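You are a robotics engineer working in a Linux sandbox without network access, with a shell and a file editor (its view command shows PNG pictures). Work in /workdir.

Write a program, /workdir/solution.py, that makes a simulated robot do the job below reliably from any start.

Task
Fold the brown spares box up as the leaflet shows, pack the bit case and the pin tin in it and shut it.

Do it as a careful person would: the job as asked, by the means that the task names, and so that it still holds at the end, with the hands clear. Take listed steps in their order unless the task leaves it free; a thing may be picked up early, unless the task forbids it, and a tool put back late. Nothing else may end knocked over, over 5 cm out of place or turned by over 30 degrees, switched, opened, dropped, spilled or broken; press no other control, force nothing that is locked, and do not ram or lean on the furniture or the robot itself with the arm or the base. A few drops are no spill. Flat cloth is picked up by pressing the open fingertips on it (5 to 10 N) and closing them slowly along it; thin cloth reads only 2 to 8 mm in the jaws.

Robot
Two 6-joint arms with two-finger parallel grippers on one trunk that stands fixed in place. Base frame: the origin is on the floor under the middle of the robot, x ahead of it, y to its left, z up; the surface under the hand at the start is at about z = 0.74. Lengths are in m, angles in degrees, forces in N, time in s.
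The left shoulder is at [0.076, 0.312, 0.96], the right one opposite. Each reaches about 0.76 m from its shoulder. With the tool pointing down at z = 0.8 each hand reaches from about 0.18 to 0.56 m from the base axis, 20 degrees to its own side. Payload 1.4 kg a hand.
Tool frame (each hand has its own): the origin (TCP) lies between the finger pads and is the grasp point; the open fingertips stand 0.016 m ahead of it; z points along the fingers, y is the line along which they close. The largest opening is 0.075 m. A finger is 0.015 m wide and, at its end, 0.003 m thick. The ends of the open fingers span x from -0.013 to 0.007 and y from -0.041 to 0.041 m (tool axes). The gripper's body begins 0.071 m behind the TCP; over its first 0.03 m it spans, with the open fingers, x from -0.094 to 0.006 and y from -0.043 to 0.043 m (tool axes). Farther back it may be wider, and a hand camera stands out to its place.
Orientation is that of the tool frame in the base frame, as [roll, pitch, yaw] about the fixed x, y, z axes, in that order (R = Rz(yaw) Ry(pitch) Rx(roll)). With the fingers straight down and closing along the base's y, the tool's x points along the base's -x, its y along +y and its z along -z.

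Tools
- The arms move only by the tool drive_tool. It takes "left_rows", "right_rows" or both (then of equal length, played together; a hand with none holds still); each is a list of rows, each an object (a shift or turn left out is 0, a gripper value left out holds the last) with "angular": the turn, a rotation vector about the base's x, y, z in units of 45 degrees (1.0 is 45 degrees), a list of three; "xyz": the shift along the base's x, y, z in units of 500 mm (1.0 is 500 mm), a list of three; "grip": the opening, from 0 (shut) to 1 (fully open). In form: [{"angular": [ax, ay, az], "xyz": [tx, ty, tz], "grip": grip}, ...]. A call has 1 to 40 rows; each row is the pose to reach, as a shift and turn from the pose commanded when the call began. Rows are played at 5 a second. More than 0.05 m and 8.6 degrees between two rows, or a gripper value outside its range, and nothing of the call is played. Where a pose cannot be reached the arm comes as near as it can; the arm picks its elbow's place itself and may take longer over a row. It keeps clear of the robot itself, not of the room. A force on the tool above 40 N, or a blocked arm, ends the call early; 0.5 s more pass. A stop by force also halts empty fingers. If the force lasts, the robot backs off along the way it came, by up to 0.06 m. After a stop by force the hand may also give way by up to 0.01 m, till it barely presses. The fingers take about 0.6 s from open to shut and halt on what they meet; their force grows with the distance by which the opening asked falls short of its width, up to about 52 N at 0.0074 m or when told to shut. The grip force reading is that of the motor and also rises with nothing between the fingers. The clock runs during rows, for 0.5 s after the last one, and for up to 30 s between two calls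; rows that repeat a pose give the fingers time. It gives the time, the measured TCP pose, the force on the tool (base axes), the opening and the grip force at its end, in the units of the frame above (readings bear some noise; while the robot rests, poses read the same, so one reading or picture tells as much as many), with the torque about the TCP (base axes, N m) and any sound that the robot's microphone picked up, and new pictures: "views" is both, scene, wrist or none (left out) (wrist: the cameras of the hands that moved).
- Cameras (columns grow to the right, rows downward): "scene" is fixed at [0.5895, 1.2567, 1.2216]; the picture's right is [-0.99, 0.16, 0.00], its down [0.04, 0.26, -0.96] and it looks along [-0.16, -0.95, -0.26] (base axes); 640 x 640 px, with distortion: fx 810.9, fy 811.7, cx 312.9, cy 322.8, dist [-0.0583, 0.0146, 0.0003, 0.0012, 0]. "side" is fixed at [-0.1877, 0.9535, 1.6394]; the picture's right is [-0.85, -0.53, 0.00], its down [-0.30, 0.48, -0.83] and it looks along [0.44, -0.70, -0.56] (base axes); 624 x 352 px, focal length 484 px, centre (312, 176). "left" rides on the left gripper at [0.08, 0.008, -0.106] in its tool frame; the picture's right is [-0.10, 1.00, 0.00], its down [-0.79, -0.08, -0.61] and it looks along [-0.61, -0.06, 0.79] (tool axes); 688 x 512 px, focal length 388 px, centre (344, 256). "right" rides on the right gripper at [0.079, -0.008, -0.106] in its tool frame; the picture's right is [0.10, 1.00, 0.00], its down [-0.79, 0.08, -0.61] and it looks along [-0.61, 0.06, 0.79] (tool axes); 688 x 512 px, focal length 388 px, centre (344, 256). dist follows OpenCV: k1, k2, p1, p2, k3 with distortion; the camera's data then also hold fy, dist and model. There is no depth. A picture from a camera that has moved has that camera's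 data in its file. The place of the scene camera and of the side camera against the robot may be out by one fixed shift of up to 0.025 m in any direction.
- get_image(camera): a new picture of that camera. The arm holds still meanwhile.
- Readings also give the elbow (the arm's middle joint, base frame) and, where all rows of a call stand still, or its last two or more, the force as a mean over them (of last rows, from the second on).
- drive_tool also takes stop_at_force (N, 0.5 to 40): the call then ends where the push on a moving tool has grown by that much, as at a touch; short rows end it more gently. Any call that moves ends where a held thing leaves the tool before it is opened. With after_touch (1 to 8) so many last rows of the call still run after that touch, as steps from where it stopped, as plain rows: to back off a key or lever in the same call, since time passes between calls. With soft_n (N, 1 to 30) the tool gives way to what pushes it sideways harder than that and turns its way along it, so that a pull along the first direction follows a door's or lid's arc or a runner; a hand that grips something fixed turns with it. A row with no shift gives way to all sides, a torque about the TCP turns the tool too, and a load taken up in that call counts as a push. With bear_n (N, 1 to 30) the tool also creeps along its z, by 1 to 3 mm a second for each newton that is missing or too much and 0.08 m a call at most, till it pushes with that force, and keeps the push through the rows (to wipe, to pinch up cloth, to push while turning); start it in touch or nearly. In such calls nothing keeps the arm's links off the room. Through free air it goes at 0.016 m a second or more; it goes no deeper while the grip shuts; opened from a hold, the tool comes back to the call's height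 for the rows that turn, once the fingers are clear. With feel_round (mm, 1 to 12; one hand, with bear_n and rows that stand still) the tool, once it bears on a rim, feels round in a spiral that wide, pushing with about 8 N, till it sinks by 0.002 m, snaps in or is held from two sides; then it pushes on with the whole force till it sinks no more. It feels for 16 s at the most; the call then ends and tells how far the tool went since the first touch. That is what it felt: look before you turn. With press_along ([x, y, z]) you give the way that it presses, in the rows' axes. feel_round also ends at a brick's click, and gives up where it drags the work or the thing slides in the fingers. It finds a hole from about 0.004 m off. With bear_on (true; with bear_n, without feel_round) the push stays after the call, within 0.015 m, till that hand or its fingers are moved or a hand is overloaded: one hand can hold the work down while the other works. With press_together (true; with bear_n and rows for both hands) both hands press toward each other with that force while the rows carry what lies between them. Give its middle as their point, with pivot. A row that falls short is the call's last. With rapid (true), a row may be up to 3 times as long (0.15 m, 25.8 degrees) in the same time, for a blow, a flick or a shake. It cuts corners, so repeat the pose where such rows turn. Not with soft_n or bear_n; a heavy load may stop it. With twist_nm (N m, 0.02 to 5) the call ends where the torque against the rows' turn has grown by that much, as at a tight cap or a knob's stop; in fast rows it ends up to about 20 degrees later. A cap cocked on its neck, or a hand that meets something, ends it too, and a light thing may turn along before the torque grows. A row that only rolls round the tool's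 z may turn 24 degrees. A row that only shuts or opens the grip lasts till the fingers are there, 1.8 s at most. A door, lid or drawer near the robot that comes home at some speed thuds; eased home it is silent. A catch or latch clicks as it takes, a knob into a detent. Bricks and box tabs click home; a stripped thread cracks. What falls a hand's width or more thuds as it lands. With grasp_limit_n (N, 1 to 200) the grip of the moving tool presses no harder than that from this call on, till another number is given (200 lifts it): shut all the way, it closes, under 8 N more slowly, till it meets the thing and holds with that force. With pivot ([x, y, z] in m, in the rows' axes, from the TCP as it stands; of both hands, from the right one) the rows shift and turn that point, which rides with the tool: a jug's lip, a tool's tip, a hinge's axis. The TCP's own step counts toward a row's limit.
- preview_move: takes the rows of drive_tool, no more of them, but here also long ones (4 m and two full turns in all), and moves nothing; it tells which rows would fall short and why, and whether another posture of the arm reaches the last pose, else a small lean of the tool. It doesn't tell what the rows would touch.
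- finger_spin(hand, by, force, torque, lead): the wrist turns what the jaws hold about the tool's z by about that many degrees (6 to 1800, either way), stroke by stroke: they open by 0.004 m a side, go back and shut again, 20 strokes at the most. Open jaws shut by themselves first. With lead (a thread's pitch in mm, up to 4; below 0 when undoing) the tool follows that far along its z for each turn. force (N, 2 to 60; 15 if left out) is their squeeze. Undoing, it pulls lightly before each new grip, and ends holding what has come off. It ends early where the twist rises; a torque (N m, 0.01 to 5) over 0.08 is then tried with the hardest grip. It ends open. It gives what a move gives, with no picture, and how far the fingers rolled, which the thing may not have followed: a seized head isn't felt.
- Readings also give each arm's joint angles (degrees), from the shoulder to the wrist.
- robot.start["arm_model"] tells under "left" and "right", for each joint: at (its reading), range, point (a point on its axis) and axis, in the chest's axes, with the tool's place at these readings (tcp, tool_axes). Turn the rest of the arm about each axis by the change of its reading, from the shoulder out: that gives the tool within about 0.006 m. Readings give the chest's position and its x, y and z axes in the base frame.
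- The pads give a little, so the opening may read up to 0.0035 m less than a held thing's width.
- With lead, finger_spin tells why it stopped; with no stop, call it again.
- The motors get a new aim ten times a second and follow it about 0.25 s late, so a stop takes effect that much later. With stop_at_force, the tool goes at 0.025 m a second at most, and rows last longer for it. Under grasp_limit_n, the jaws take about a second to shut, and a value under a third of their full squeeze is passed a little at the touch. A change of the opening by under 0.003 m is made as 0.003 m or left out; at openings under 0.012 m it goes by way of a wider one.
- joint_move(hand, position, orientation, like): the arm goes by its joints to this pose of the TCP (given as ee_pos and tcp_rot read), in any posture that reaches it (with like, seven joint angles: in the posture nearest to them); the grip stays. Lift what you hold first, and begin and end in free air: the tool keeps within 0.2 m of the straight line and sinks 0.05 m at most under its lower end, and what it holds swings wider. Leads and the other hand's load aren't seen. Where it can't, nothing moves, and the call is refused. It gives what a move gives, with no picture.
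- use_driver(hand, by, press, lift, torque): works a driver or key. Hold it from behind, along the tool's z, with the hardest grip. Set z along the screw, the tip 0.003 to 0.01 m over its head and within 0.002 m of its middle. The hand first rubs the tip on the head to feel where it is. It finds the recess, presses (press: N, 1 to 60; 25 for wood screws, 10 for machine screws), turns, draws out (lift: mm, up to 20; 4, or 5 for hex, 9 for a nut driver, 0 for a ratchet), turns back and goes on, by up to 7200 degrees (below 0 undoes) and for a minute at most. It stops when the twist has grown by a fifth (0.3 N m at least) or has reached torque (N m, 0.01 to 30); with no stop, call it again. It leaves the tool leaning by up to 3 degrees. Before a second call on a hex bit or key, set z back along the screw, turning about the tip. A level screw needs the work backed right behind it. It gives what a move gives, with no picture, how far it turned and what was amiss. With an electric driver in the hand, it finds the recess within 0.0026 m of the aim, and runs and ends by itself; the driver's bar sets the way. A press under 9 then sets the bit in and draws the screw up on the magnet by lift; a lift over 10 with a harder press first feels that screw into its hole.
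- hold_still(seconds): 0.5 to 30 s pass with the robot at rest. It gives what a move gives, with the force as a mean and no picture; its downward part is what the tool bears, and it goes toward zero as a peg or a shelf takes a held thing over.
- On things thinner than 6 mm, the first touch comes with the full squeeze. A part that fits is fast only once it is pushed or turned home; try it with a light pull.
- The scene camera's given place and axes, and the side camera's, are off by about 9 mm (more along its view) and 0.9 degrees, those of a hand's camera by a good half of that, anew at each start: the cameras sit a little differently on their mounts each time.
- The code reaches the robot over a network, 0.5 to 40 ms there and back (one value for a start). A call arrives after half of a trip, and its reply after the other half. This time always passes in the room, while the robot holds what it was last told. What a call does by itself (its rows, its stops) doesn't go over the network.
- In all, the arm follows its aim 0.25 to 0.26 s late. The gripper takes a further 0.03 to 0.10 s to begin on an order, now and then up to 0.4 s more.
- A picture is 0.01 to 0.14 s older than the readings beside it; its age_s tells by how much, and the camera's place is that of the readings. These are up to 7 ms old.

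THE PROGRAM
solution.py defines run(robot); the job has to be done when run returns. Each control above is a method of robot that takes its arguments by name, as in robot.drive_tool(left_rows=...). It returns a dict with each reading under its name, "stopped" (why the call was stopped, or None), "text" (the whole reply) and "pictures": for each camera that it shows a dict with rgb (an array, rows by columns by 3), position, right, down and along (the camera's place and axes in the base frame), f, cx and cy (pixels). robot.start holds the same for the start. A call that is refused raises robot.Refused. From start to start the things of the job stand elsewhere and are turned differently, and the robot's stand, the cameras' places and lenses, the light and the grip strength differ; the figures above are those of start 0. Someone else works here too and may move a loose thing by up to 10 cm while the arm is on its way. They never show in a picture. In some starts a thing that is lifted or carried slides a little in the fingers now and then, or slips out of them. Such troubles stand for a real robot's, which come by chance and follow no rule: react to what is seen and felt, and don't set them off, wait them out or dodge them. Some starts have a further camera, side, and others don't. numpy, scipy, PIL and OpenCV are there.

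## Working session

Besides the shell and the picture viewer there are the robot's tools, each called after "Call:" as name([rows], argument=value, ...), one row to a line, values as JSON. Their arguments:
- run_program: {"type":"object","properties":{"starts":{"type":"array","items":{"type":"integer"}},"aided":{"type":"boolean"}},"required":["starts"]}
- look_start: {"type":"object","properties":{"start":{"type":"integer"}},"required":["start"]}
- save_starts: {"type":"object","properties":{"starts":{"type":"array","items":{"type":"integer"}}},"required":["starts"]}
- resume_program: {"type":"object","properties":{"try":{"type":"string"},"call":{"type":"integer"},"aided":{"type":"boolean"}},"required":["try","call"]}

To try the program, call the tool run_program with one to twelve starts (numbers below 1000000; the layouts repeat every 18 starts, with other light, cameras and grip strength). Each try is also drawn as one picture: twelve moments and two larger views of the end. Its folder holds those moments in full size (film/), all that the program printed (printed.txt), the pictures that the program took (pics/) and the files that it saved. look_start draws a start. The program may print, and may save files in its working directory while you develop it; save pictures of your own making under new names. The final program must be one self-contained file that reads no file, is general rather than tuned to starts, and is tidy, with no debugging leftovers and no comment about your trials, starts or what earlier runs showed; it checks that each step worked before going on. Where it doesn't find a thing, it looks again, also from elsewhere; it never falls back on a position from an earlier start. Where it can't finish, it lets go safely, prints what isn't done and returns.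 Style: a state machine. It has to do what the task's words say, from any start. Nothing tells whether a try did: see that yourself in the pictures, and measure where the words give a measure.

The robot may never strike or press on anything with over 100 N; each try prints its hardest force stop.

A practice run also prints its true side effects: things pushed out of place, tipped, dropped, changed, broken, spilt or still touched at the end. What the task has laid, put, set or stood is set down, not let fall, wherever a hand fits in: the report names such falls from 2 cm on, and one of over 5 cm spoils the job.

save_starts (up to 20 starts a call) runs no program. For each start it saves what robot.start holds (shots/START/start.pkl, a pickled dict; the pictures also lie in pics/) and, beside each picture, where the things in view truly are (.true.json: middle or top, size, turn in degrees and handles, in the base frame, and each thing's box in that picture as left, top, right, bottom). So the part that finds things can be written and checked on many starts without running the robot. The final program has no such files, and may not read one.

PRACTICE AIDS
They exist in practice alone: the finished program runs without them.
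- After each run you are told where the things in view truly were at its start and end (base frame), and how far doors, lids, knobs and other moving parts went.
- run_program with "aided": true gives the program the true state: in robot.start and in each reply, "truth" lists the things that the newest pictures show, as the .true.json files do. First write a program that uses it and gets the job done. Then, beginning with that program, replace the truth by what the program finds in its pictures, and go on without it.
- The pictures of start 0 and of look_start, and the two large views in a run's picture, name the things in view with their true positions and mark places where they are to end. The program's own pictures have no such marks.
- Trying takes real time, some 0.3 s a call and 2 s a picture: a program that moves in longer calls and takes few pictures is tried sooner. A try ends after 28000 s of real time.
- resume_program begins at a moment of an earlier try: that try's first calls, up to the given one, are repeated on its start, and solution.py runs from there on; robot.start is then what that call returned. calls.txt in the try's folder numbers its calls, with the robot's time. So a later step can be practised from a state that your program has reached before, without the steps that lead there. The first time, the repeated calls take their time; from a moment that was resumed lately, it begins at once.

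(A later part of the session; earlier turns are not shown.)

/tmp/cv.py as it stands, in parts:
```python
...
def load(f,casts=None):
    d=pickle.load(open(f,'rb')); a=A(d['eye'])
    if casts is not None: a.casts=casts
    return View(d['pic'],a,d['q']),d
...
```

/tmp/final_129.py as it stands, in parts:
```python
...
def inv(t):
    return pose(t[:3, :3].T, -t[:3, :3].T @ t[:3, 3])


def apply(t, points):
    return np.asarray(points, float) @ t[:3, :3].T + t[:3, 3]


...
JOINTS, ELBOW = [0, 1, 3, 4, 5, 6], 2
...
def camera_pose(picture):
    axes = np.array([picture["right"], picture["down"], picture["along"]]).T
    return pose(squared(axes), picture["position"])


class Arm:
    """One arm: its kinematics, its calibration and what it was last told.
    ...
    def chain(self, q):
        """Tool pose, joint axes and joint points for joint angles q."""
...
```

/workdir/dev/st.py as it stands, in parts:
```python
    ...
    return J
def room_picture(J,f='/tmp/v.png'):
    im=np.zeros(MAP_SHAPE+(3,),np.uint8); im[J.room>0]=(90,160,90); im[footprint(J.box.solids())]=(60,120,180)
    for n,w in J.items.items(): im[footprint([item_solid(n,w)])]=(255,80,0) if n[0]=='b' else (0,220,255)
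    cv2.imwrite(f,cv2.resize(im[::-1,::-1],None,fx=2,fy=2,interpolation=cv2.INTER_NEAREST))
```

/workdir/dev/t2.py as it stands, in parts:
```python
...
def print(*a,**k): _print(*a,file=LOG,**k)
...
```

```bash
cd /workdir && cat src/6_fold.py
```

```text
# ---------------------------------------------------------------- folding

TRAY_PLACE = on_table(0.384, 0.087)       # where the box stands while its sides and front are folded up, ...
ROLL_PLACE = on_table(0.395, 0.083)       # ... while the front is rolled over, ...
LID_PLACE = on_table(0.34, 0.105, 7)      # ... and from then on
DRAG_SPOTS = ((0, 113), (48, 76), (-48, 76), (-83, 74), (-130, 68), (83, 74), (120, 70), (200, 70))


def swing(angle):
    """The back's and the lid's angles when the lid has been pushed this far round in all."""
    back = np.interp(angle, (73, 132, 145, 155, 165, 180), (40, 75, 82, 86, 88, 89))
    return {"back": back, "lid": angle - back}


class Folder(Bench):
    """The moves that fold the box. Creases spring back, so each is bent too far and held there."""

    felt = False              # whether the hands have felt how high the base lies
    lifted = frozenset()      # the sides that have been tipped up far enough for a finger to get under them
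    unsquared = frozenset()   # the sides whose wings have been bent in, but are still to be squeezed square

    def at(self, spot, rot, opening=0.0, push=(0, 0, 0), at=(0, 0, 0)):
        return touch(self.box.pose, spot, rot, opening, push, at)

    def reached(self, side):
        """Where the hand's working point has got to, in the box frame (mm)."""
        return apply(inv(self.box.pose) @ self.rig[side].tool, self.rig[side].way.point) / MM

    def tipping(self, point, axis, degrees):
        """The motion that turns the box about a line of its own frame."""
        return self.box.pose @ about(np.array(point) * MM, axis, degrees) @ inv(self.box.pose)

    def on_base(self, side, v):
        e = SIDES[side]
        return self.at((0, v, CARD), hand(-e * 25, 22, -e * 65))

    def beside(self, side, v, z, lean=36, push=(0, 0, 0)):
        e = SIDES[side]
        return self.at((0, e * v, z), turn(X, -e * lean) @ hand(0, 0.45 * lean), push=push)

    def hold_down(self, side, way, newtons):
        self.travel({side: way.up(77)})
        self.play({side: [way.up(12)]}, 0.2)
        self.play({side: [way, way.pressing(newtons)]}, 0.06)

    def let_go(self, side, opening=35):
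        way = self.risen(side)
        self.play({side: [way, way.opened(opening)]}, grasp_limit_n=FULL_GRIP)
        self.lift(side)

    def grip(self, side, thickness, newtons=FULL_GRIP):
        """Shut the jaws on card."""
        self.play({side: [self.rig[side].way.opened(0)]}, hold=0.6, grasp_limit_n=newtons)
        if not thickness - 2.6 < self.rig[side].opening < thickness + 5:
            raise Trouble(f"the {side} hand has missed the card")

    def shift(self, side, way, goal):
        """Slide the box to the goal with the hand that grips it. Gives the hand's new waypoint."""
        way = way.moved(goal @ inv(self.box.pose))
        self.play({side: [way.pressing(1)]}, 0.06, 15, 0.4)
        self.note_box(self.box.at(goal))
        return way

    def drag(self, goal):
        """Slide the flat blank to the goal under two fingers. To turn it, they stand near its panels' corners.
        It stays a little behind them, so they go a little too far."""
        distance, angle = gap(self.box.pose, goal)
        share = 1.04 + 0.003 / (distance + 0.002 * angle)
        avoid, poses = self.obstacles(), [blend(self.box.pose, goal, s) for s in np.linspace(0, share, 5)]
        spots = [np.array([apply(where, np.array((u, e * v, CARD)) * MM) for where in poses])
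                 for side, e in SIDES.items() for u, v in DRAG_SPOTS if v < SIDE_FOLD or self.box[side + " side"] < 5]

        def track(side, path):
            for lean in (15, 5, 25, 35, 45):
                rot = turn(X, -SIDES[side] * 5) @ hand(0, lean, self.rig[side].facing(path.mean(0)) / 2)
                ways = [touch(pose(p=spot), (0, 0, 0), rot) for spot in path]
                if (self.fits(side, [ways[0].up(60), *ways, ways[-1].up(60)])
                        and self.fits(side, [ways[0].up(60), ways[0].up(14)], avoid)):
                    return ways

        pairs = [(left, right) for left, right in permutations(spots, 2) if (left - right)[:, 1].min() > 0.125]
        for pair in sorted(pairs, key=lambda pair: np.linalg.norm((pair[0] - pair[1])[2] - Y * 0.225)):
            tracks = {side: track(side, path) for side, path in zip(SIDES, pair)}
            if all(tracks.values()):
                self.approach({side: ways[0].up(60) for side, ways in tracks.items()})
                self.haul(tracks, 11)
                self.lift(*SIDES, by=45)
                self.box = self.box.at(goal)
                return
        raise Trouble("the blank is out of reach")

    def feel_base(self):
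        """Press each hand on the base, and calibrate the arms by that too: pictures leave their height in doubt."""
        touches = []
        for side in SIDES:
            hold, arm = self.on_base(side, 0), self.rig[side]
            self.park(OTHER[side])
            self.approach({side: hold.up(77)})
            self.hold_down(side, hold, 18)
            if abs(self.reached(side)[2] - CARD) > 10:
                raise Trouble(f"the {side} hand has not come down on the base")
            touches.append((side, arm.read_joints(arm.read)))
            self.lift(side)
        self.felt = True
        self.fit_arms(touches)

    def lift_side(self, side):
        """Pinch a flat side's edge against a finger that stands on the base, and tip it up."""
        e, width = SIDES[side], 135 - SIDE_FOLD

        def pinch(tilt, span, opening, v=66):
            rot = turn(X, e * tilt) @ hand(0, 0.6 * max(0, tilt - 10) - 1)
            return self.at((0, e * v, CARD), rot, opening, (0, 0, -22), (3, -e * span / 2, 0))

        first = pinch(-4, WIDE, WIDE, 64)
        self.approach({side: first.pressing(0).up(67), OTHER[side]: self.beside(OTHER[side], 170, 130, 15)})
        self.play({side: [first.pressing(0).up(12)]}, 0.15)
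        self.play({side: [first.pressing(0).up(1), first]}, 0.05)
        closing = [pinch(-4, max(68, opening), opening) for opening in (72, 69, 66, 63, 57)]
        self.play({side: closing + [pinch(tilt, 68, 50) for tilt in np.arange(-4, -0.9, 0.5)]}, 0.05, hold=0,
                  grasp_limit_n=15)
        inside, path = self.rig[side].opening - width, []
        for angle in range(4, 60, 4):
            edge = inside + width * cos(angle), width * sin(angle) - CARD / 2
            if bearing(edge) < 24:
                tilt = bearing(edge)
                path.append(pinch(tilt, np.hypot(*edge), 50))
        self.play({side: path}, 0.08, 25, 0.6)
        if self.rig[side].squeeze > 3:
            self.lifted |= {side}
        wide = pinch(tilt, WIDE, WIDE)
        self.play({side: [wide, wide.pressing(0), wide.pressing(0).up(7), pinch(0, WIDE, WIDE).pressing(0).up(57)]},
                  grasp_limit_n=FULL_GRIP)

    def fold_side(self, side):
        e, other = SIDES[side], OTHER[side]

        def arc(angle, newtons=0.0, radius=30.0):
            c, s = cos(angle), sin(angle)
            return self.beside(side, SIDE_FOLD + radius * c + 3 * s, CARD / 2 + radius * s - 3 * c,
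                               push=(0, -e * newtons * s, newtons * c))

        hold = self.on_base(other, e * 5)
        self.approach({side: self.beside(side, 130, 70, 15), other: hold.up(77)})
        self.play({side: [self.beside(side, 151, 25, 28)], other: [hold.up(17)]}, 0.2)
        self.play({side: [self.beside(side, 145, 12), self.beside(side, 138, 2.5)],
                   other: [hold, hold.pressing(18)]}, 0.06)
        path = [arc(a, min(5, a / 8), max(30, 40 - a / 5)) for a in (*range(20, 136, 8), 138)]
        self.lifted -= {side}
        self.play({side: [self.beside(side, 131, 3), arc(12, 1, 38), *path[:4]]}, 0.05, hold=0)
        if e * self.reached(side)[1] > 127:
            raise Trouble(f"the finger has not got under the {side} side")
        self.play({side: path[4:]}, 0.05, hold=4)
        self.play({side: [arc(a) for a in range(135, 55, -15)] + [self.beside(side, 120, 60)]})
        self.lift(side, other)

    def on_ear(self, side, end, angle, radius):
        """The spot low on an ear's outside where a fingertip pushes it, and the push's direction."""
        name, k = f"{side} {end} ear", 1 if end == "back" else -1
        return self.box.on(name, (k * (EAR_FOLD + radius), SIDES[side] * 107, -6), {name: angle, side + " side": 82})

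    def fold_back_ear(self, side):
        """Push the ear round with the inner finger, and squeeze it against the side."""
        e = SIDES[side]

        def jaws(spot, angle, opening, push=(0, 0, 0)):
            rot = turn(X, -e * np.interp(angle, (0, 45, 85), (17, 26, 0))) @ hand(0, np.interp(angle, (0, 45), (14, 5)))
            return self.at(spot, rot, opening, push, (0, -e * opening / 2, 0))

        def ear(angle, newtons=0.0):
            spot, normal = self.on_ear(side, "back", angle, np.interp(angle, (15, 45, 75, 105), (36, 31, 31, 36)))
            return jaws(spot, angle, np.interp(angle, (40, 74), (0, 117 - e * spot[1])), normal * newtons)

        self.play({side: [ear(-25).up(60), ear(-25)]}, 0.15)
        self.play({side: [ear(a, 1.7 * (a > 0)) for a in range(-25, 76, 10)]}, 0.06, hold=0)
        self.play({side: [ear(a, 2) for a in range(85, 126, 10)]}, 0.06, hold=0)
        self.play({side: [jaws((37, e * 76, 18), 125, 16)]}, 0.02, hold=3)
        self.play({side: [ear(a) for a in range(120, 74, -15)] + [ear(75).up(60)]})

    def fold_front_ear(self, side):
        e = SIDES[side]

        def ear(angle, newtons=0.0):
            lean, toward, radius = (np.interp(angle, (0, 45, 90, 135), values) for values in
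                                    ((38, 31, 20, 12), (100, 66, 32, 35), (42, 41, 39, 36)))
            spot, normal = self.on_ear(side, "front", angle, radius)
            return self.at(spot, hand(-e * (110 + max(0, angle) / 9), lean, -e * toward), push=normal * newtons)

        self.play({side: [self.at((-60, e * 150, 110), hand(-e * 70, 20, -e * 90)), ear(-25).up(60), ear(-25)]}, 0.15)
        self.play({side: [ear(a, 2.6 * (a > 0)) for a in (*range(-25, 136, 12), 138)]}, 0.07, hold=3)
        self.play({side: [ear(a) for a in range(135, 44, -15)] + [ear(45).up(60)]}, 0.12)

    def fold_ears(self, side, ends):
        """Fold the side's ears at these ends in, and push the side upright again."""
        e, other = SIDES[side], OTHER[side]
        hold = self.on_base(other, -e * 50)
        self.approach({side: self.beside(side, 150, 110, 15), other: hold.up(77)})
        self.hold_down(other, hold, 20)
        for end in ends:
            (self.fold_front_ear if end == "front" else self.fold_back_ear)(side)
        outside = [self.beside(side, 130, 90, 25), self.beside(side, 125, 30, 25)]
        self.play({side: outside + [self.beside(side, 92, 30, 25, (0, -2 * e, 0))]}, 0.12, hold=1.6)
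        self.play({side: outside[::-1]}, 0.12)
        self.lift(other)

    def on_side(self, side, u, angle, lean):
        """The open jaws astride a standing side."""
        e = SIDES[side]
        spot, _ = self.box.on(side + " side", (u, e * 107, CARD / 2), {side + " side": angle})
        return self.at(spot, turn(X, -e * (90 - angle)) @ hand(0, lean), 30)

    def scoop(self, spot, angle, lean, push):
        """The left hand's lower finger under the left edge of a panel that has swung so far up
        (> 0: toward the robot), at this spot of the box frame."""
        rot = turn(Y, -angle / 3.5)
        tip = spot + rot @ (10 * sin(0.7 * angle), 0, -8)
        return self.at(np.maximum(tip, (-np.inf, -np.inf, 5.5)), rot @ turn(X, -60) @ hand(0, lean), WIDE, push,
                       (0, WIDE / 2, 0))

    def raise_front(self):
        """Tilt the box by its right side, slip a finger under the front and swing that up."""
        def arc(angle, share=1.0, v=76):
            radius, lean = 54 + 0.2 * max(0, angle - 30), np.interp(angle, (50, 90), (-14, -9))
            force = share * spring(angle) / (radius * MM)
            return self.scoop((-FOLD - radius * cos(angle), v, CARD / 2 + radius * sin(angle)), -angle, lean,
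                              (force * sin(angle), -share * angle / 30, force * cos(angle)))

        wall, outside = self.on_side("right", 0, self.box["right side"], 5), arc(0, 0, 114)
        self.approach({"right": wall.up(60), "left": outside.up(70)})
        self.play({"right": [wall], "left": [outside.up(10)]}, 0.15)
        self.grip("right", CARD)
        wall, pivot = wall.opened(0), self.box.on("right side", (0, -107, CARD / 2))[0]
        tilt = self.tipping((253, 0, 0), Y, 5) @ self.tipping(pivot, X, 18)
        self.play({"right": [wall.moved(tilt)], "left": [outside.up(6)]}, 0.05, 15)
        self.play({"left": [arc(0, 0).up(6)]}, 0.06)
        self.play({"right": [wall.up(5)]}, 0.04, 15)
        self.let_go("right", 30)
        self.hold_down("right", self.at((-12, -25, CARD), hand(45, 34, 80)), 24)
        self.play({"left": [arc(a) for a in (*range(24, 61, 9), 65, 71, 77, 83, 90)]}, 0.06, hold=4)
        self.play({"left": [arc(a, 0) for a in range(81, 53, -9)] + [arc(54, 0, 140), self.beside("left", 170, 110)]})
        self.lift("right")

    def roll_front(self):
        """Push the front upright, roll it over the ears, squeeze it flat and let its tabs into their slots."""
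        def jaws(spot, lean, opening, finger, push):
            return self.at(spot, turn(Y, -lean) @ hand(-90, 22), opening, push, (3, finger * opening / 2, 0))

        def curl(front, roll, lean, push, opening=0.0, away=0.0):
            spot, _ = self.box.on("inner", (INNER_FOLD - 24, 36, -away - 3 * cos(roll)),
                                  {"front": front, "top": roll / 2, "inner": roll / 2})
            return jaws(spot, lean, opening, 1, push)

        def cup(front, lean=36, opening=72, away=0.0):
            """The jaws round a front that is rolled already, but not latched."""
            spot, normal = self.box.on("front", (-FOLD - 37, 36, -away), {"front": front})
            way = jaws(spot, lean, opening, -1, normal * max(0, front - 52) / 10)
            return replace(way, point=way.point * (1, -1, 1))

        def squeeze(z, opening, lean, push):
            return jaws((-64, 36, z), lean, opening, -1, push)

        wall = self.take("right", self.on_side("right", 15, self.box["right side"], 3), CARD, FULL_GRIP, ROLL_PLACE)
        self.play({"right": [way.pressing(12) for way in (wall, self.on_side("right", 15, 88, 3).opened(0))]}, 0.05, 20)
        self.look({"right side": 88, "front": self.box["front"]}, ["left"])

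        front = self.box["front"]
        angles = np.linspace(front, 88, 6)
        if self.box["top"] + self.box["inner"] < 50:
            first = curl(front - 4, 0, 19, (0, 0, 0), away=12)
            moves = ([curl(a, 0, 24, (2.4 * (a - front) / (88 - front), 0, 0)) for a in angles],
                     [curl(88, a, 24, (3.8, 0, 0), 2.5 * a) for a in (5, 10, 15, 20)],
                     [curl(88, a, 23, (4.9 - a / 36, 0, (30 - a) / 8), 50) for a in range(30, 91, 10)])
< truncated lines 273-280 >
...      if self.reached("left")[0] < -42:
            raise Trouble("the front has not rolled over")
        self.play({"left": [squeeze(28, 40, 15, (2, 0, -8)), squeeze(24, 36, 8, (1, 0, -6)),
                            squeeze(20, 33, 3, (0, 0, -4))]}, 0.04)
        self.play({"left": [squeeze(17, 26, 0, (0, 0, -3)), squeeze(15, 22, 0, (0, 0, -2)),
                            squeeze(13, 10, 0, (0, 0, -2)).opened(0)]}, 0.01, hold=1)
        self.let_go("right", 30)
        self.seat_tabs()

    def seat_tabs(self):
        """Slacken the grip on the rolled front under the right hand's push, until its tabs slip home and click."""
        squeezing = self.rig["left"].way.pressing(5)
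        top = self.at((self.reached("left")[0] + 9, -52, 47), hand(15, 30, 85))
        self.play({"right": [top.up(43), top.up(8)]})
        self.play({"right": [top.up(1), top.pressing(18)]}, 0.05, hold=0.6)
        for opening, newtons in ((0, 24), (0, 15), (0, 10), (0, 6), (14, FULL_GRIP), (0, FULL_GRIP)) * 3:
            self.play({"left": [squeezing.opened(opening)]}, hold=1, grasp_limit_n=newtons)
            if self.latched:
                break
        way = self.risen("left")
        self.play({"left": [way, way.opened(30 if self.latched else 60)]}, grasp_limit_n=FULL_GRIP)
        self.lift(*SIDES, by=60)

    def take(self, side, way, thickness, newtons, goal):
        """Come down on a wall, grip it and slide the box to the goal. Gives the hand's waypoint."""
        self.approach({side: way.up(65)})
        self.play({side: [way]}, 0.12)
        self.grip(side, thickness, newtons)
        return self.shift(side, way.opened(0), goal)

    def grab_front(self, lean=35):
        return self.take("right", self.at((-58.3, -50, 24), hand(90, lean), 35), 3 * CARD, 16, LID_PLACE)

    def slide(self, goal):
        """Take the box to the goal by a standing side, which spares the front's tabs."""
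        motion, avoid = goal @ inv(self.box.pose), self.obstacles()
        for u, lean, side in product((-10, 20, -30), (5, 17, -7, 30), self.standing_sides()):
            way = self.on_side(side, u, self.box[side + " side"], lean).up(7)
            ways = [way.up(65), way, way.moved(motion), way.moved(motion).up(65)]
            if self.fits(side, ways) and self.fits(side, [way.up(65), way.up(35)], avoid):
                self.park(OTHER[side])
                self.take(side, way, CARD, FULL_GRIP, goal)
                return self.let_go(side, 30)
        raise Trouble("the box is out of reach")

    def standing_sides(self):
        return [side for side in SIDES if self.box[side + " side"] > 55]

    def raise_back(self):
        """Tilt the box by its front, slip a finger under the lid and swing lid and back up."""
        def arc(angle, share=1.0, v=108):
            lid = min(angle / 4, 15) + max(0, angle - 105)
            force = share * (spring(angle - lid) / 0.105 if angle <= 105 else spring(lid) / 0.062)
            spot, _ = self.box.on("lid", (FOLD + 105, v, CARD / 2), {"back": angle - lid, "lid": lid})
            return self.scoop(spot, angle, 10, (-force * sin(angle), -share * angle / 60, force * cos(angle)))

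        front, outside = self.grab_front(), arc(0, 0, 143)
        self.travel({"left": outside.up(70)})
        self.play({"left": [outside.up(10)], "right": [front.moved(self.tipping((-63, 0, 0), Y, -9))]}, 0.15, 30)
        self.play({"left": [outside.up(5), arc(0, 0).up(5)]}, 0.06)
        self.play({"left": [arc(15)], "right": [front.pressing(12)]}, 0.04, 15)
        self.play({"left": [arc(a) for a in (*range(20, 61, 10), *range(70, 116, 9))]}, 0.08, hold=3)
        self.play({"left": [arc(a, 0) for a in range(105, 55, -10)] + [arc(55, 0, 160), self.beside("left", 180, 140)]})
        self.let_go("right")

    def astride(self, side, panel, spot, slant, angles=None, push=(0, 0, 0)):
        """The shut jaws on both faces of a panel, come from its far edge at a slant from the hand's side."""
        e, motion = SIDES[side], self.box.local(panel, angles)
        rot = motion[:3, :3] @ turn(Z, e * slant) @ ((0, 0, -1), (e, 0, 0), (0, -e, 0))
        return self.at(apply(motion, np.array(spot) * (1, e, 1) * MM) / MM, rot, 0, push)

    def on_wing(self, side, angles=None, push=(0, 0, 0)):
        return self.astride(side, side + " wing", (LID_FOLD + 75, WING_FOLD + 21, CARD / 2), 38, angles, push)

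    def leftward(self, way, mm):
        return way.moved(pose(p=self.box.pose[:3, 1] * mm * MM))

    def crease_lid(self):
        """Tilt the box until the left wing is in reach, and bend the lid against the back by it."""
        back, lid = self.box["back"], self.box["lid"]

        def bent(angle, share=1.0):
            force = share * spring(angle, 2 * WING_FOLD) / (WALL * MM)
            return self.on_wing("left", {"lid": angle}, (force * sin(back), 0, -force * cos(back)))

        front, tilt = self.grab_front(), pose(p=X * 0.012) @ self.tipping((-63, 0, 0), Y, -25)
        self.play({"right": [front.moved(tilt).pressing(3)]}, 0.15)
        rot = self.on_wing("left", {"lid": lid + 8}).pose[:3, :3]
        wing = Way(tilt @ pose(rot, self.on_wing("left").pose[:3, 3]), 50)
        self.travel({"left": self.leftward(wing, 40)})
        self.play({"left": [wing]}, 0.08)
        self.grip("left", CARD)
        self.play({"left": [bent(30)], "right": [replace(front, push=self.box.pose[:3, :3] @ (-2, 0, -12))]}, 0.08, 25)
        self.play({"left": [bent(45), bent(64)]}, 0.08, 25, 3)
        self.play({"left": [bent(52, 0.6), bent(40, 0.2), bent(32, 0)]}, 0.08, 25)
        way = self.risen("left").opened(30)
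        self.play({"left": [way, way.back(50)]})
        self.let_go("right")

    def twist_wing(self, side):
        def wing(angle):
            return self.on_wing(side, {side + " wing": angle})

        first = self.on_wing(side).opened(50)
        self.travel({side: first.back(40)})
        self.play({side: [first]}, 0.08)
        self.grip(side, CARD)
        self.unsquared |= {side}
        self.play({side: [wing(a) for a in np.linspace(self.box[side + " wing"], 134, 13)]}, hold=3)
        self.play({side: [wing(a) for a in np.linspace(134, 80, 6)] + [wing(80).opened(25)]
                   + [wing(a).opened(35).back(50) for a in (80, 60, 40, 20)]})

    def squeeze_wing(self, side, out, slant):
        """Push a standing wing inward with a fingertip, so far out on the lid, and squeeze it flat
        against the lid. The other hand, which holds the lid, takes up the push."""
        def jaws(v, before, behind, push=(0, 0), out=out):
            push = self.box.local("lid")[:3, :3] @ (0, -SIDES[side] * push[0], push[1])
            return self.astride(side, "lid", (LID_FOLD + out, v, (before - behind) / 2), slant, None,
                                push).opened(before + behind)

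        inward = [jaws(97, 26, 13), jaws(90, 28, 14, (1.2, 0)), jaws(82, 26, 11, (2.5, -0.5)),
                  jaws(72, 22, 5, (3.5, -0.5)), jaws(64, 17, 2, (4, 0)), jaws(58, 12, 0, (4, 0))]
        hold = self.rig[OTHER[side]].way
        against = [replace(hold, push=-way.push, point=apply(inv(hold.pose) @ way.pose, way.point)) for way in inward]
        self.rig.reset(side)
        self.play({side: [jaws(118, 25, 13)]})
        self.play({side: inward, OTHER[side]: against}, 0.03)
        self.play({side: [inward[-1].opened(0)]}, hold=1.4, grasp_limit_n=12)
        if CARD < self.rig[side].opening < 6 * CARD:
            self.unsquared -= {side}
        leave = [jaws(60, 25, 0), jaws(62, 42, 0), jaws(62, 50, 7), jaws(112, 50, 7, out=2 * out - 12)]
        self.play({side: leave, OTHER[side]: [hold]}, 0.08, grasp_limit_n=FULL_GRIP)

    def square_wing(self, side):
        """Squeeze a wing once more while the other hand holds the lid by the folded flap."""
        other = OTHER[side]
        hold = self.astride(other, "flap", (FLAP_FOLD + 16, 45, CARD / 2), 50).opened(50)
        self.approach({side: self.beside(side, 170, 150, 25), other: hold.back(44)})
        self.play({other: [hold]}, 0.08)
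        self.grip(other, CARD)
        self.squeeze_wing(side, 48, 67)
        self.unclamp(other)

    def on_lid(self, side):
        """The waypoints from which, and on which, this hand clamps the lid clear of the wing."""
        hold = self.astride(side, "lid", (FLAP_FOLD - 10, 47 if self.box[side + " wing"] > 30 else 58, CARD / 2), 63)
        return [hold.opened(50).back(44), hold.opened(50)]

    def clamp(self, side):
        self.play({side: self.on_lid(side)[1:]}, 0.08)
        self.grip(side, CARD)

    def unclamp(self, side):
        way = self.rig[side].way.opened(30)
        self.play({side: [way, way.back(44)]})

    def hand_over(self, taker):
        self.travel({taker: self.on_lid(taker)[0]})
        self.clamp(taker)
        self.unclamp(OTHER[taker])

    def rock(self, side, degrees):
        """Tilt the box about the foot of its front by the clamped lid."""
        way, motions = self.rig[side].way, [self.tipping((-63, 0, 0), Y, s * degrees) for s in (0.5, 1)]
        self.play({side: [way.moved(motion) for motion in motions]}, 0.08, 25)
        self.box = self.box.at(motions[-1] @ self.box.pose)

    def fold_wing(self, side):
        """Tilt the box into reach by its lid, with the other hand if that has room, and have that hand hold it.
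        A twist sets the wing nearly square, and a squeeze so square that it will pass inside the side."""
        other, tilt = OTHER[side], self.box["back"] + self.box["lid"] - 100
        lifter = max(other, side, key=lambda arm: min(0.015, self.leeway(self.on_lid(arm)[0].hull())))
        self.approach({OTHER[lifter]: self.beside(OTHER[lifter], 130, 190, 15), lifter: self.on_lid(lifter)[0]})
        self.clamp(lifter)
        self.rock(lifter, tilt)
        if lifter == side:
            self.hand_over(other)
        if side not in self.unsquared:
            self.twist_wing(side)
        self.squeeze_wing(side, 76, 60)
        self.box = self.box.bent({side + " wing": 89})
        if lifter == side:
            self.hand_over(side)
        self.rock(lifter, -tilt)
        self.unclamp(lifter)

    def fold_flap(self):
        """Tilt the box until the flap is in reach, and twist that in, giving with the lid."""
        back, lid = self.box["back"], self.box["lid"]

        def flap(angle):
            give = np.clip(143 - back - lid - 0.8 * angle, 51 - back - lid, 0) / 2
            return self.astride("left", "flap", (FLAP_FOLD + 14, 40, CARD / 2), 28,
                                {"back": back + give, "lid": lid + give, "flap": angle})

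        front, tilt = self.grab_front(lean=45), self.tipping((-63, 0, 0), Y, -12)
        self.play({"right": [front.moved(tilt).pressing(3)]})
        first = flap(self.box["flap"]).moved(tilt).opened(50)
        self.travel({"left": self.leftward(first, 65)})
        self.play({"left": [first]}, 0.08)
        self.grip("left", CARD)
        angles = np.linspace(self.box["flap"] + 18, 112, 11)
        self.play({"left": [flap(a) for a in angles], "right": [front.pressing(10)]}, hold=4)
        last = flap(62).opened(30)
        self.play({"left": [flap(a) for a in np.linspace(112, 62, 6)] + [last, last.back(50)]})
        self.lift("left", by=50)
        self.let_go("right")

    def ridge(self, angle, flap, share=0.0, away=0.0, wide=None, newtons=0.0):
        """The right hand's jaws across the ridge between lid and flap, bending the flap that far in;
        or, with `wide` (opening, lean), only the finger on the lid."""
        angles = {**swing(angle), "flap": flap}
        lid, lid_normal = self.box.on("lid", (FLAP_FOLD - 22, -5, -away - (0 if wide else 3)), angles)
        tip, flap_normal = self.box.on("flap", (FLAP_FOLD + 21, -5, -away), angles)
        lever = (tip - self.box.on("lid", (LID_FOLD, 0, 0), angles)[0]) * MM
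        fu, fz = share * np.linalg.solve([flap_normal[::2], (-lever[2], lever[0])],
                                         (0.195 * max(0, flap - 60), spring(angles["lid"], 2 * WING_FOLD)))
        opening, lean = wide or (np.linalg.norm(lid - tip), bearing((lid - tip)[::2]))
        return self.at(lid, turn(Y, -lean) @ hand(90, 30), opening, (fu, 0, fz) + newtons * lid_normal,
                       (3, -opening / 2, 0))

    def backstop(self, away=0.0, newtons=0.0):
        return self.at((68 + away, -5, 33), hand(-75, 32, -125), push=(-newtons, 0, 0))

    def shut(self):
        """Hold the box down by a corner and swing the lid over; then back it from behind,
        bend the flap in behind the front and press it home."""
        def swinging(angle, away=0.0):
            wide = 72, np.interp(angle, (75, 130), (12, 0))
            return self.ridge(angle, 62, away=away, wide=wide, newtons=0.02 * (angle - rest))

        def check(angle, u):
            """The finger on the lid must have got this far, or a wing has come down on a side."""
            if self.reached("right")[0] > u:
                self.unsquared = frozenset(SIDES)
                self.play({"right": [swinging(a) for a in np.linspace(angle, rest, 9)] + [first, first.back(70)]}, 0.06)
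                raise Trouble("the lid has stuck")

        rest = self.box["back"] + self.box["lid"]
        first = swinging(rest, 16 + 45 * cos(rest))
        corner = self.at((-55.5, 78, 47), hand(-80, 48, -86), 4, at=(6, 0, 0))
        self.approach({"left": corner.up(60), "right": first.back(70)})
        self.play({"left": [corner.up(8)], "right": [first]})
        self.play({"left": [corner.up(1), corner.pressing(15)]}, 0.05)
        self.play({"right": [swinging(angle) for angle in np.linspace(rest, 138, 9)]}, 0.06, hold=0.4)
        check(138, 5)
        self.play({"left": [corner, corner.up(5).back(50)], "right": [swinging(138), swinging(142)]})
        self.play({"left": [self.beside("left", 150, 120)], "right": [swinging(149)]}, 0.12, hold=0.4)
        check(149, -7)
        self.play({"left": [self.backstop(14).up(70), self.backstop(14)]}, 0.12)
        self.play({"left": [self.backstop()], "right": [self.ridge(149, 62, newtons=1)]}, 0.04)
        tuck = ([self.ridge(149, flap, 0.45) for flap in (70, 80, 88, 95, 100, 104)]
                + [self.ridge(angle, 104, 0.45) for angle in (152, 157, 160, 163, 165, 167)])
        self.play({"right": tuck, "left": [self.backstop(0, max(0, way.push @ self.box.pose[:3, 0] - 1))
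                                           for way in tuck]}, 0.03, 15)
        home = [self.ridge(167, 104, wide=wide, newtons=2) for wide in ((35, 15), (42, -6))]
        home += [self.ridge(angle, 90, wide=(42, -6), newtons=n) for angle, n in ((174, 3), (178, 3.5))]
        self.play({"right": home, "left": [self.backstop(0, 1)]}, 0.03, 15, 2)
        self.play({"left": [self.backstop(8)]})
        self.lift(*SIDES)
        self.play({side: [self.leftward(self.risen(side), 60 * e)] for side, e in SIDES.items()}, 0.15)
```

```bash
cd /workdir && cat > /tmp/hs.py <<'E'
import pickle,json,sys,numpy as np,cv2
exec(open('/tmp/final_129.py').read())
import glob
st=pickle.load(open('shots/8/start.pkl','rb'))
arm=Arm(st,'left')
np.set_printoptions(precision=4,suppress=True)
print(arm.points,arm.axes,np.degrees(arm.q0),np.degrees(arm.limits),arm.tool0)
q=np.radians(np.array([1.6, 65.3, 0.0, 52.4, 51.8, 107.9, -7.8])[JOINTS])
t,ax,pt=arm.chain(q)
print(t,ax,pt)
print('in tool', apply(inv(t),pt), ax@t[:3,:3])
for cam,n in (('side','136'),('scene','135')):
    j=json.load(open(f'runs/130_start224/pics/{n}_{cam}.json')); print(j)
    im=cv2.imread(f'runs/130_start224/pics/{n}_{cam}.png'); S=6
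    R=np.array([j['right'],j['down'],j['along']])
    def pr(p):
        c=R@(p-np.array(j['position'])); 
        if 'dist' in j:
            return cv2.projectPoints(c[None],np.zeros(3),np.zeros(3),np.array([[j['f'],0,j['cx']],[0,j.get('fy',j['f']),j['cy']],[0,0,1.]]),np.array(j['dist'],float))[0].ravel()
        return np.array([j['f']*c[0]/c[2]+j['cx'],j['f']*c[1]/c[2]+j['cy']])
    c=pr(pt[4]).astype(int); r=60 if cam=='side' else 110
    o=c-r
    crop=cv2.resize(im[o[1]:o[1]+2*r,o[0]:o[0]+2*r],(900,900),interpolation=cv2.INTER_CUBIC); S=900/(2*r)
    crop=np.clip(255*(crop/255.)**0.6,0,255).astype(np.uint8)
    P=lambda p:tuple(((pr(p)-o+0.5)*S).astype(int))
    for i in (3,4,5):
        cv2.circle(crop,P(pt[i]),4,(0,0,255),-1); cv2.putText(crop,str(i),P(pt[i]),0,0.7,(0,0,255),2)
    for k in range(-8,9):
        cv2.circle(crop,P(pt[4]+ax[4]*k*0.01),2,(255,0,0) if k>0 else (0,255,0),-1)
    cv2.circle(crop,P(t[:3,3]),4,(255,0,255),-1)
    cv2.imwrite(f'/tmp/h_{cam}.png',crop)
cv2.imwrite('/tmp/v.png',np.hstack([cv2.imread(f'/tmp/h_{c}.png') for c in ('side','scene')]))
E
python3 /tmp/hs.py
```

```text
[[0.0599 0.3001 0.919 ]
 [0.076  0.2883 0.9599]
 [0.1654 0.2229 1.1996]
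 [0.3689 0.0741 1.1924]
 [0.4011 0.0507 1.1186]
 [0.3692 0.0737 1.0831]] [[ 0.      0.     -1.    ]
 [ 0.5902  0.8073  0.    ]
 [ 0.5902  0.8073  0.    ]
 [ 0.5902  0.8073  0.    ]
 [ 0.8073 -0.5902  0.0043]
 [-0.0004  0.0068  1.    ]] [36.17 24.79 80.6  74.36 89.7  36.01] [[-148.  173.]
 [ -88.  118.]
 [   2.  175.]
 [ -88.   88.]
 [   2.  178.]
 [-118.  118.]] [[-1.      0.0028  0.0004  0.3253]
 [ 0.0028  1.     -0.0068  0.073 ]
 [-0.0004 -0.0068 -1.      0.9521]
 [ 0.      0.      0.      1.    ]]
[[-0.9778  0.1043  0.1819  0.5651]
 [ 0.1565  0.9402  0.3024  0.3428]
 [-0.1395  0.3241 -0.9357  0.7749]
 [ 0.      0.      0.      1.    ]] [[ 0.      0.     -1.    ]
 [ 0.0279  0.9996  0.    ]
 [ 0.0279  0.9996 -0.    ]
 [ 0.0279  0.9996 -0.    ]
 [ 0.9829 -0.0275  0.1822]
 [-0.1819 -0.3024  0.9357]] [[0.0599 0.3001 0.919 ]
 [0.0799 0.2995 0.9599]
 [0.3197 0.2928 1.0702]
 [0.5644 0.2859 1.0094]
 [0.6166 0.2846 0.9439]
 [0.5843 0.2963 0.9036]]
in tool [[ 0.4672 -0.0462 -0.2396]
 [ 0.4419 -0.0314 -0.2744]
 [ 0.191   0.0231 -0.336 ]
 [-0.0409  0.0224 -0.2367]
 [-0.0831  0.0054 -0.1663]
 [-0.044  -0.0001 -0.131 ]] [[ 0.1395 -0.3241  0.9357]
 [ 0.1292  0.9428  0.3073]
 [ 0.1292  0.9428  0.3073]
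 [ 0.1292  0.9428  0.3073]
 [-0.9907  0.1357  0.    ]
 [ 0.     -0.     -1.    ]]
{'position': [0.184, 1.4097, 2.3237], 'right': [-0.99, -0.1413, 0.0], 'down': [-0.0949, 0.6646, -0.7412], 'along': [0.1047, -0.7337, -0.6713], 'f': 483.6, 'cx': 312.0, 'cy': 176.0, 'age_s': 0.104}
{'position': [0.0316, -0.0103, 1.4509], 'right': [-0.1324, -0.9912, 0.0], 'down': [-0.8919, 0.1191, -0.4362], 'along': [0.4323, -0.0577, -0.8999], 'f': 296.4, 'cx': 312.9, 'cy': 322.8, 'fy': 296.7, 'dist': [-0.0583, 0.0146, 0.0003, 0.0012, 0], 'model': 'radial', 'age_s': 0.041}
```

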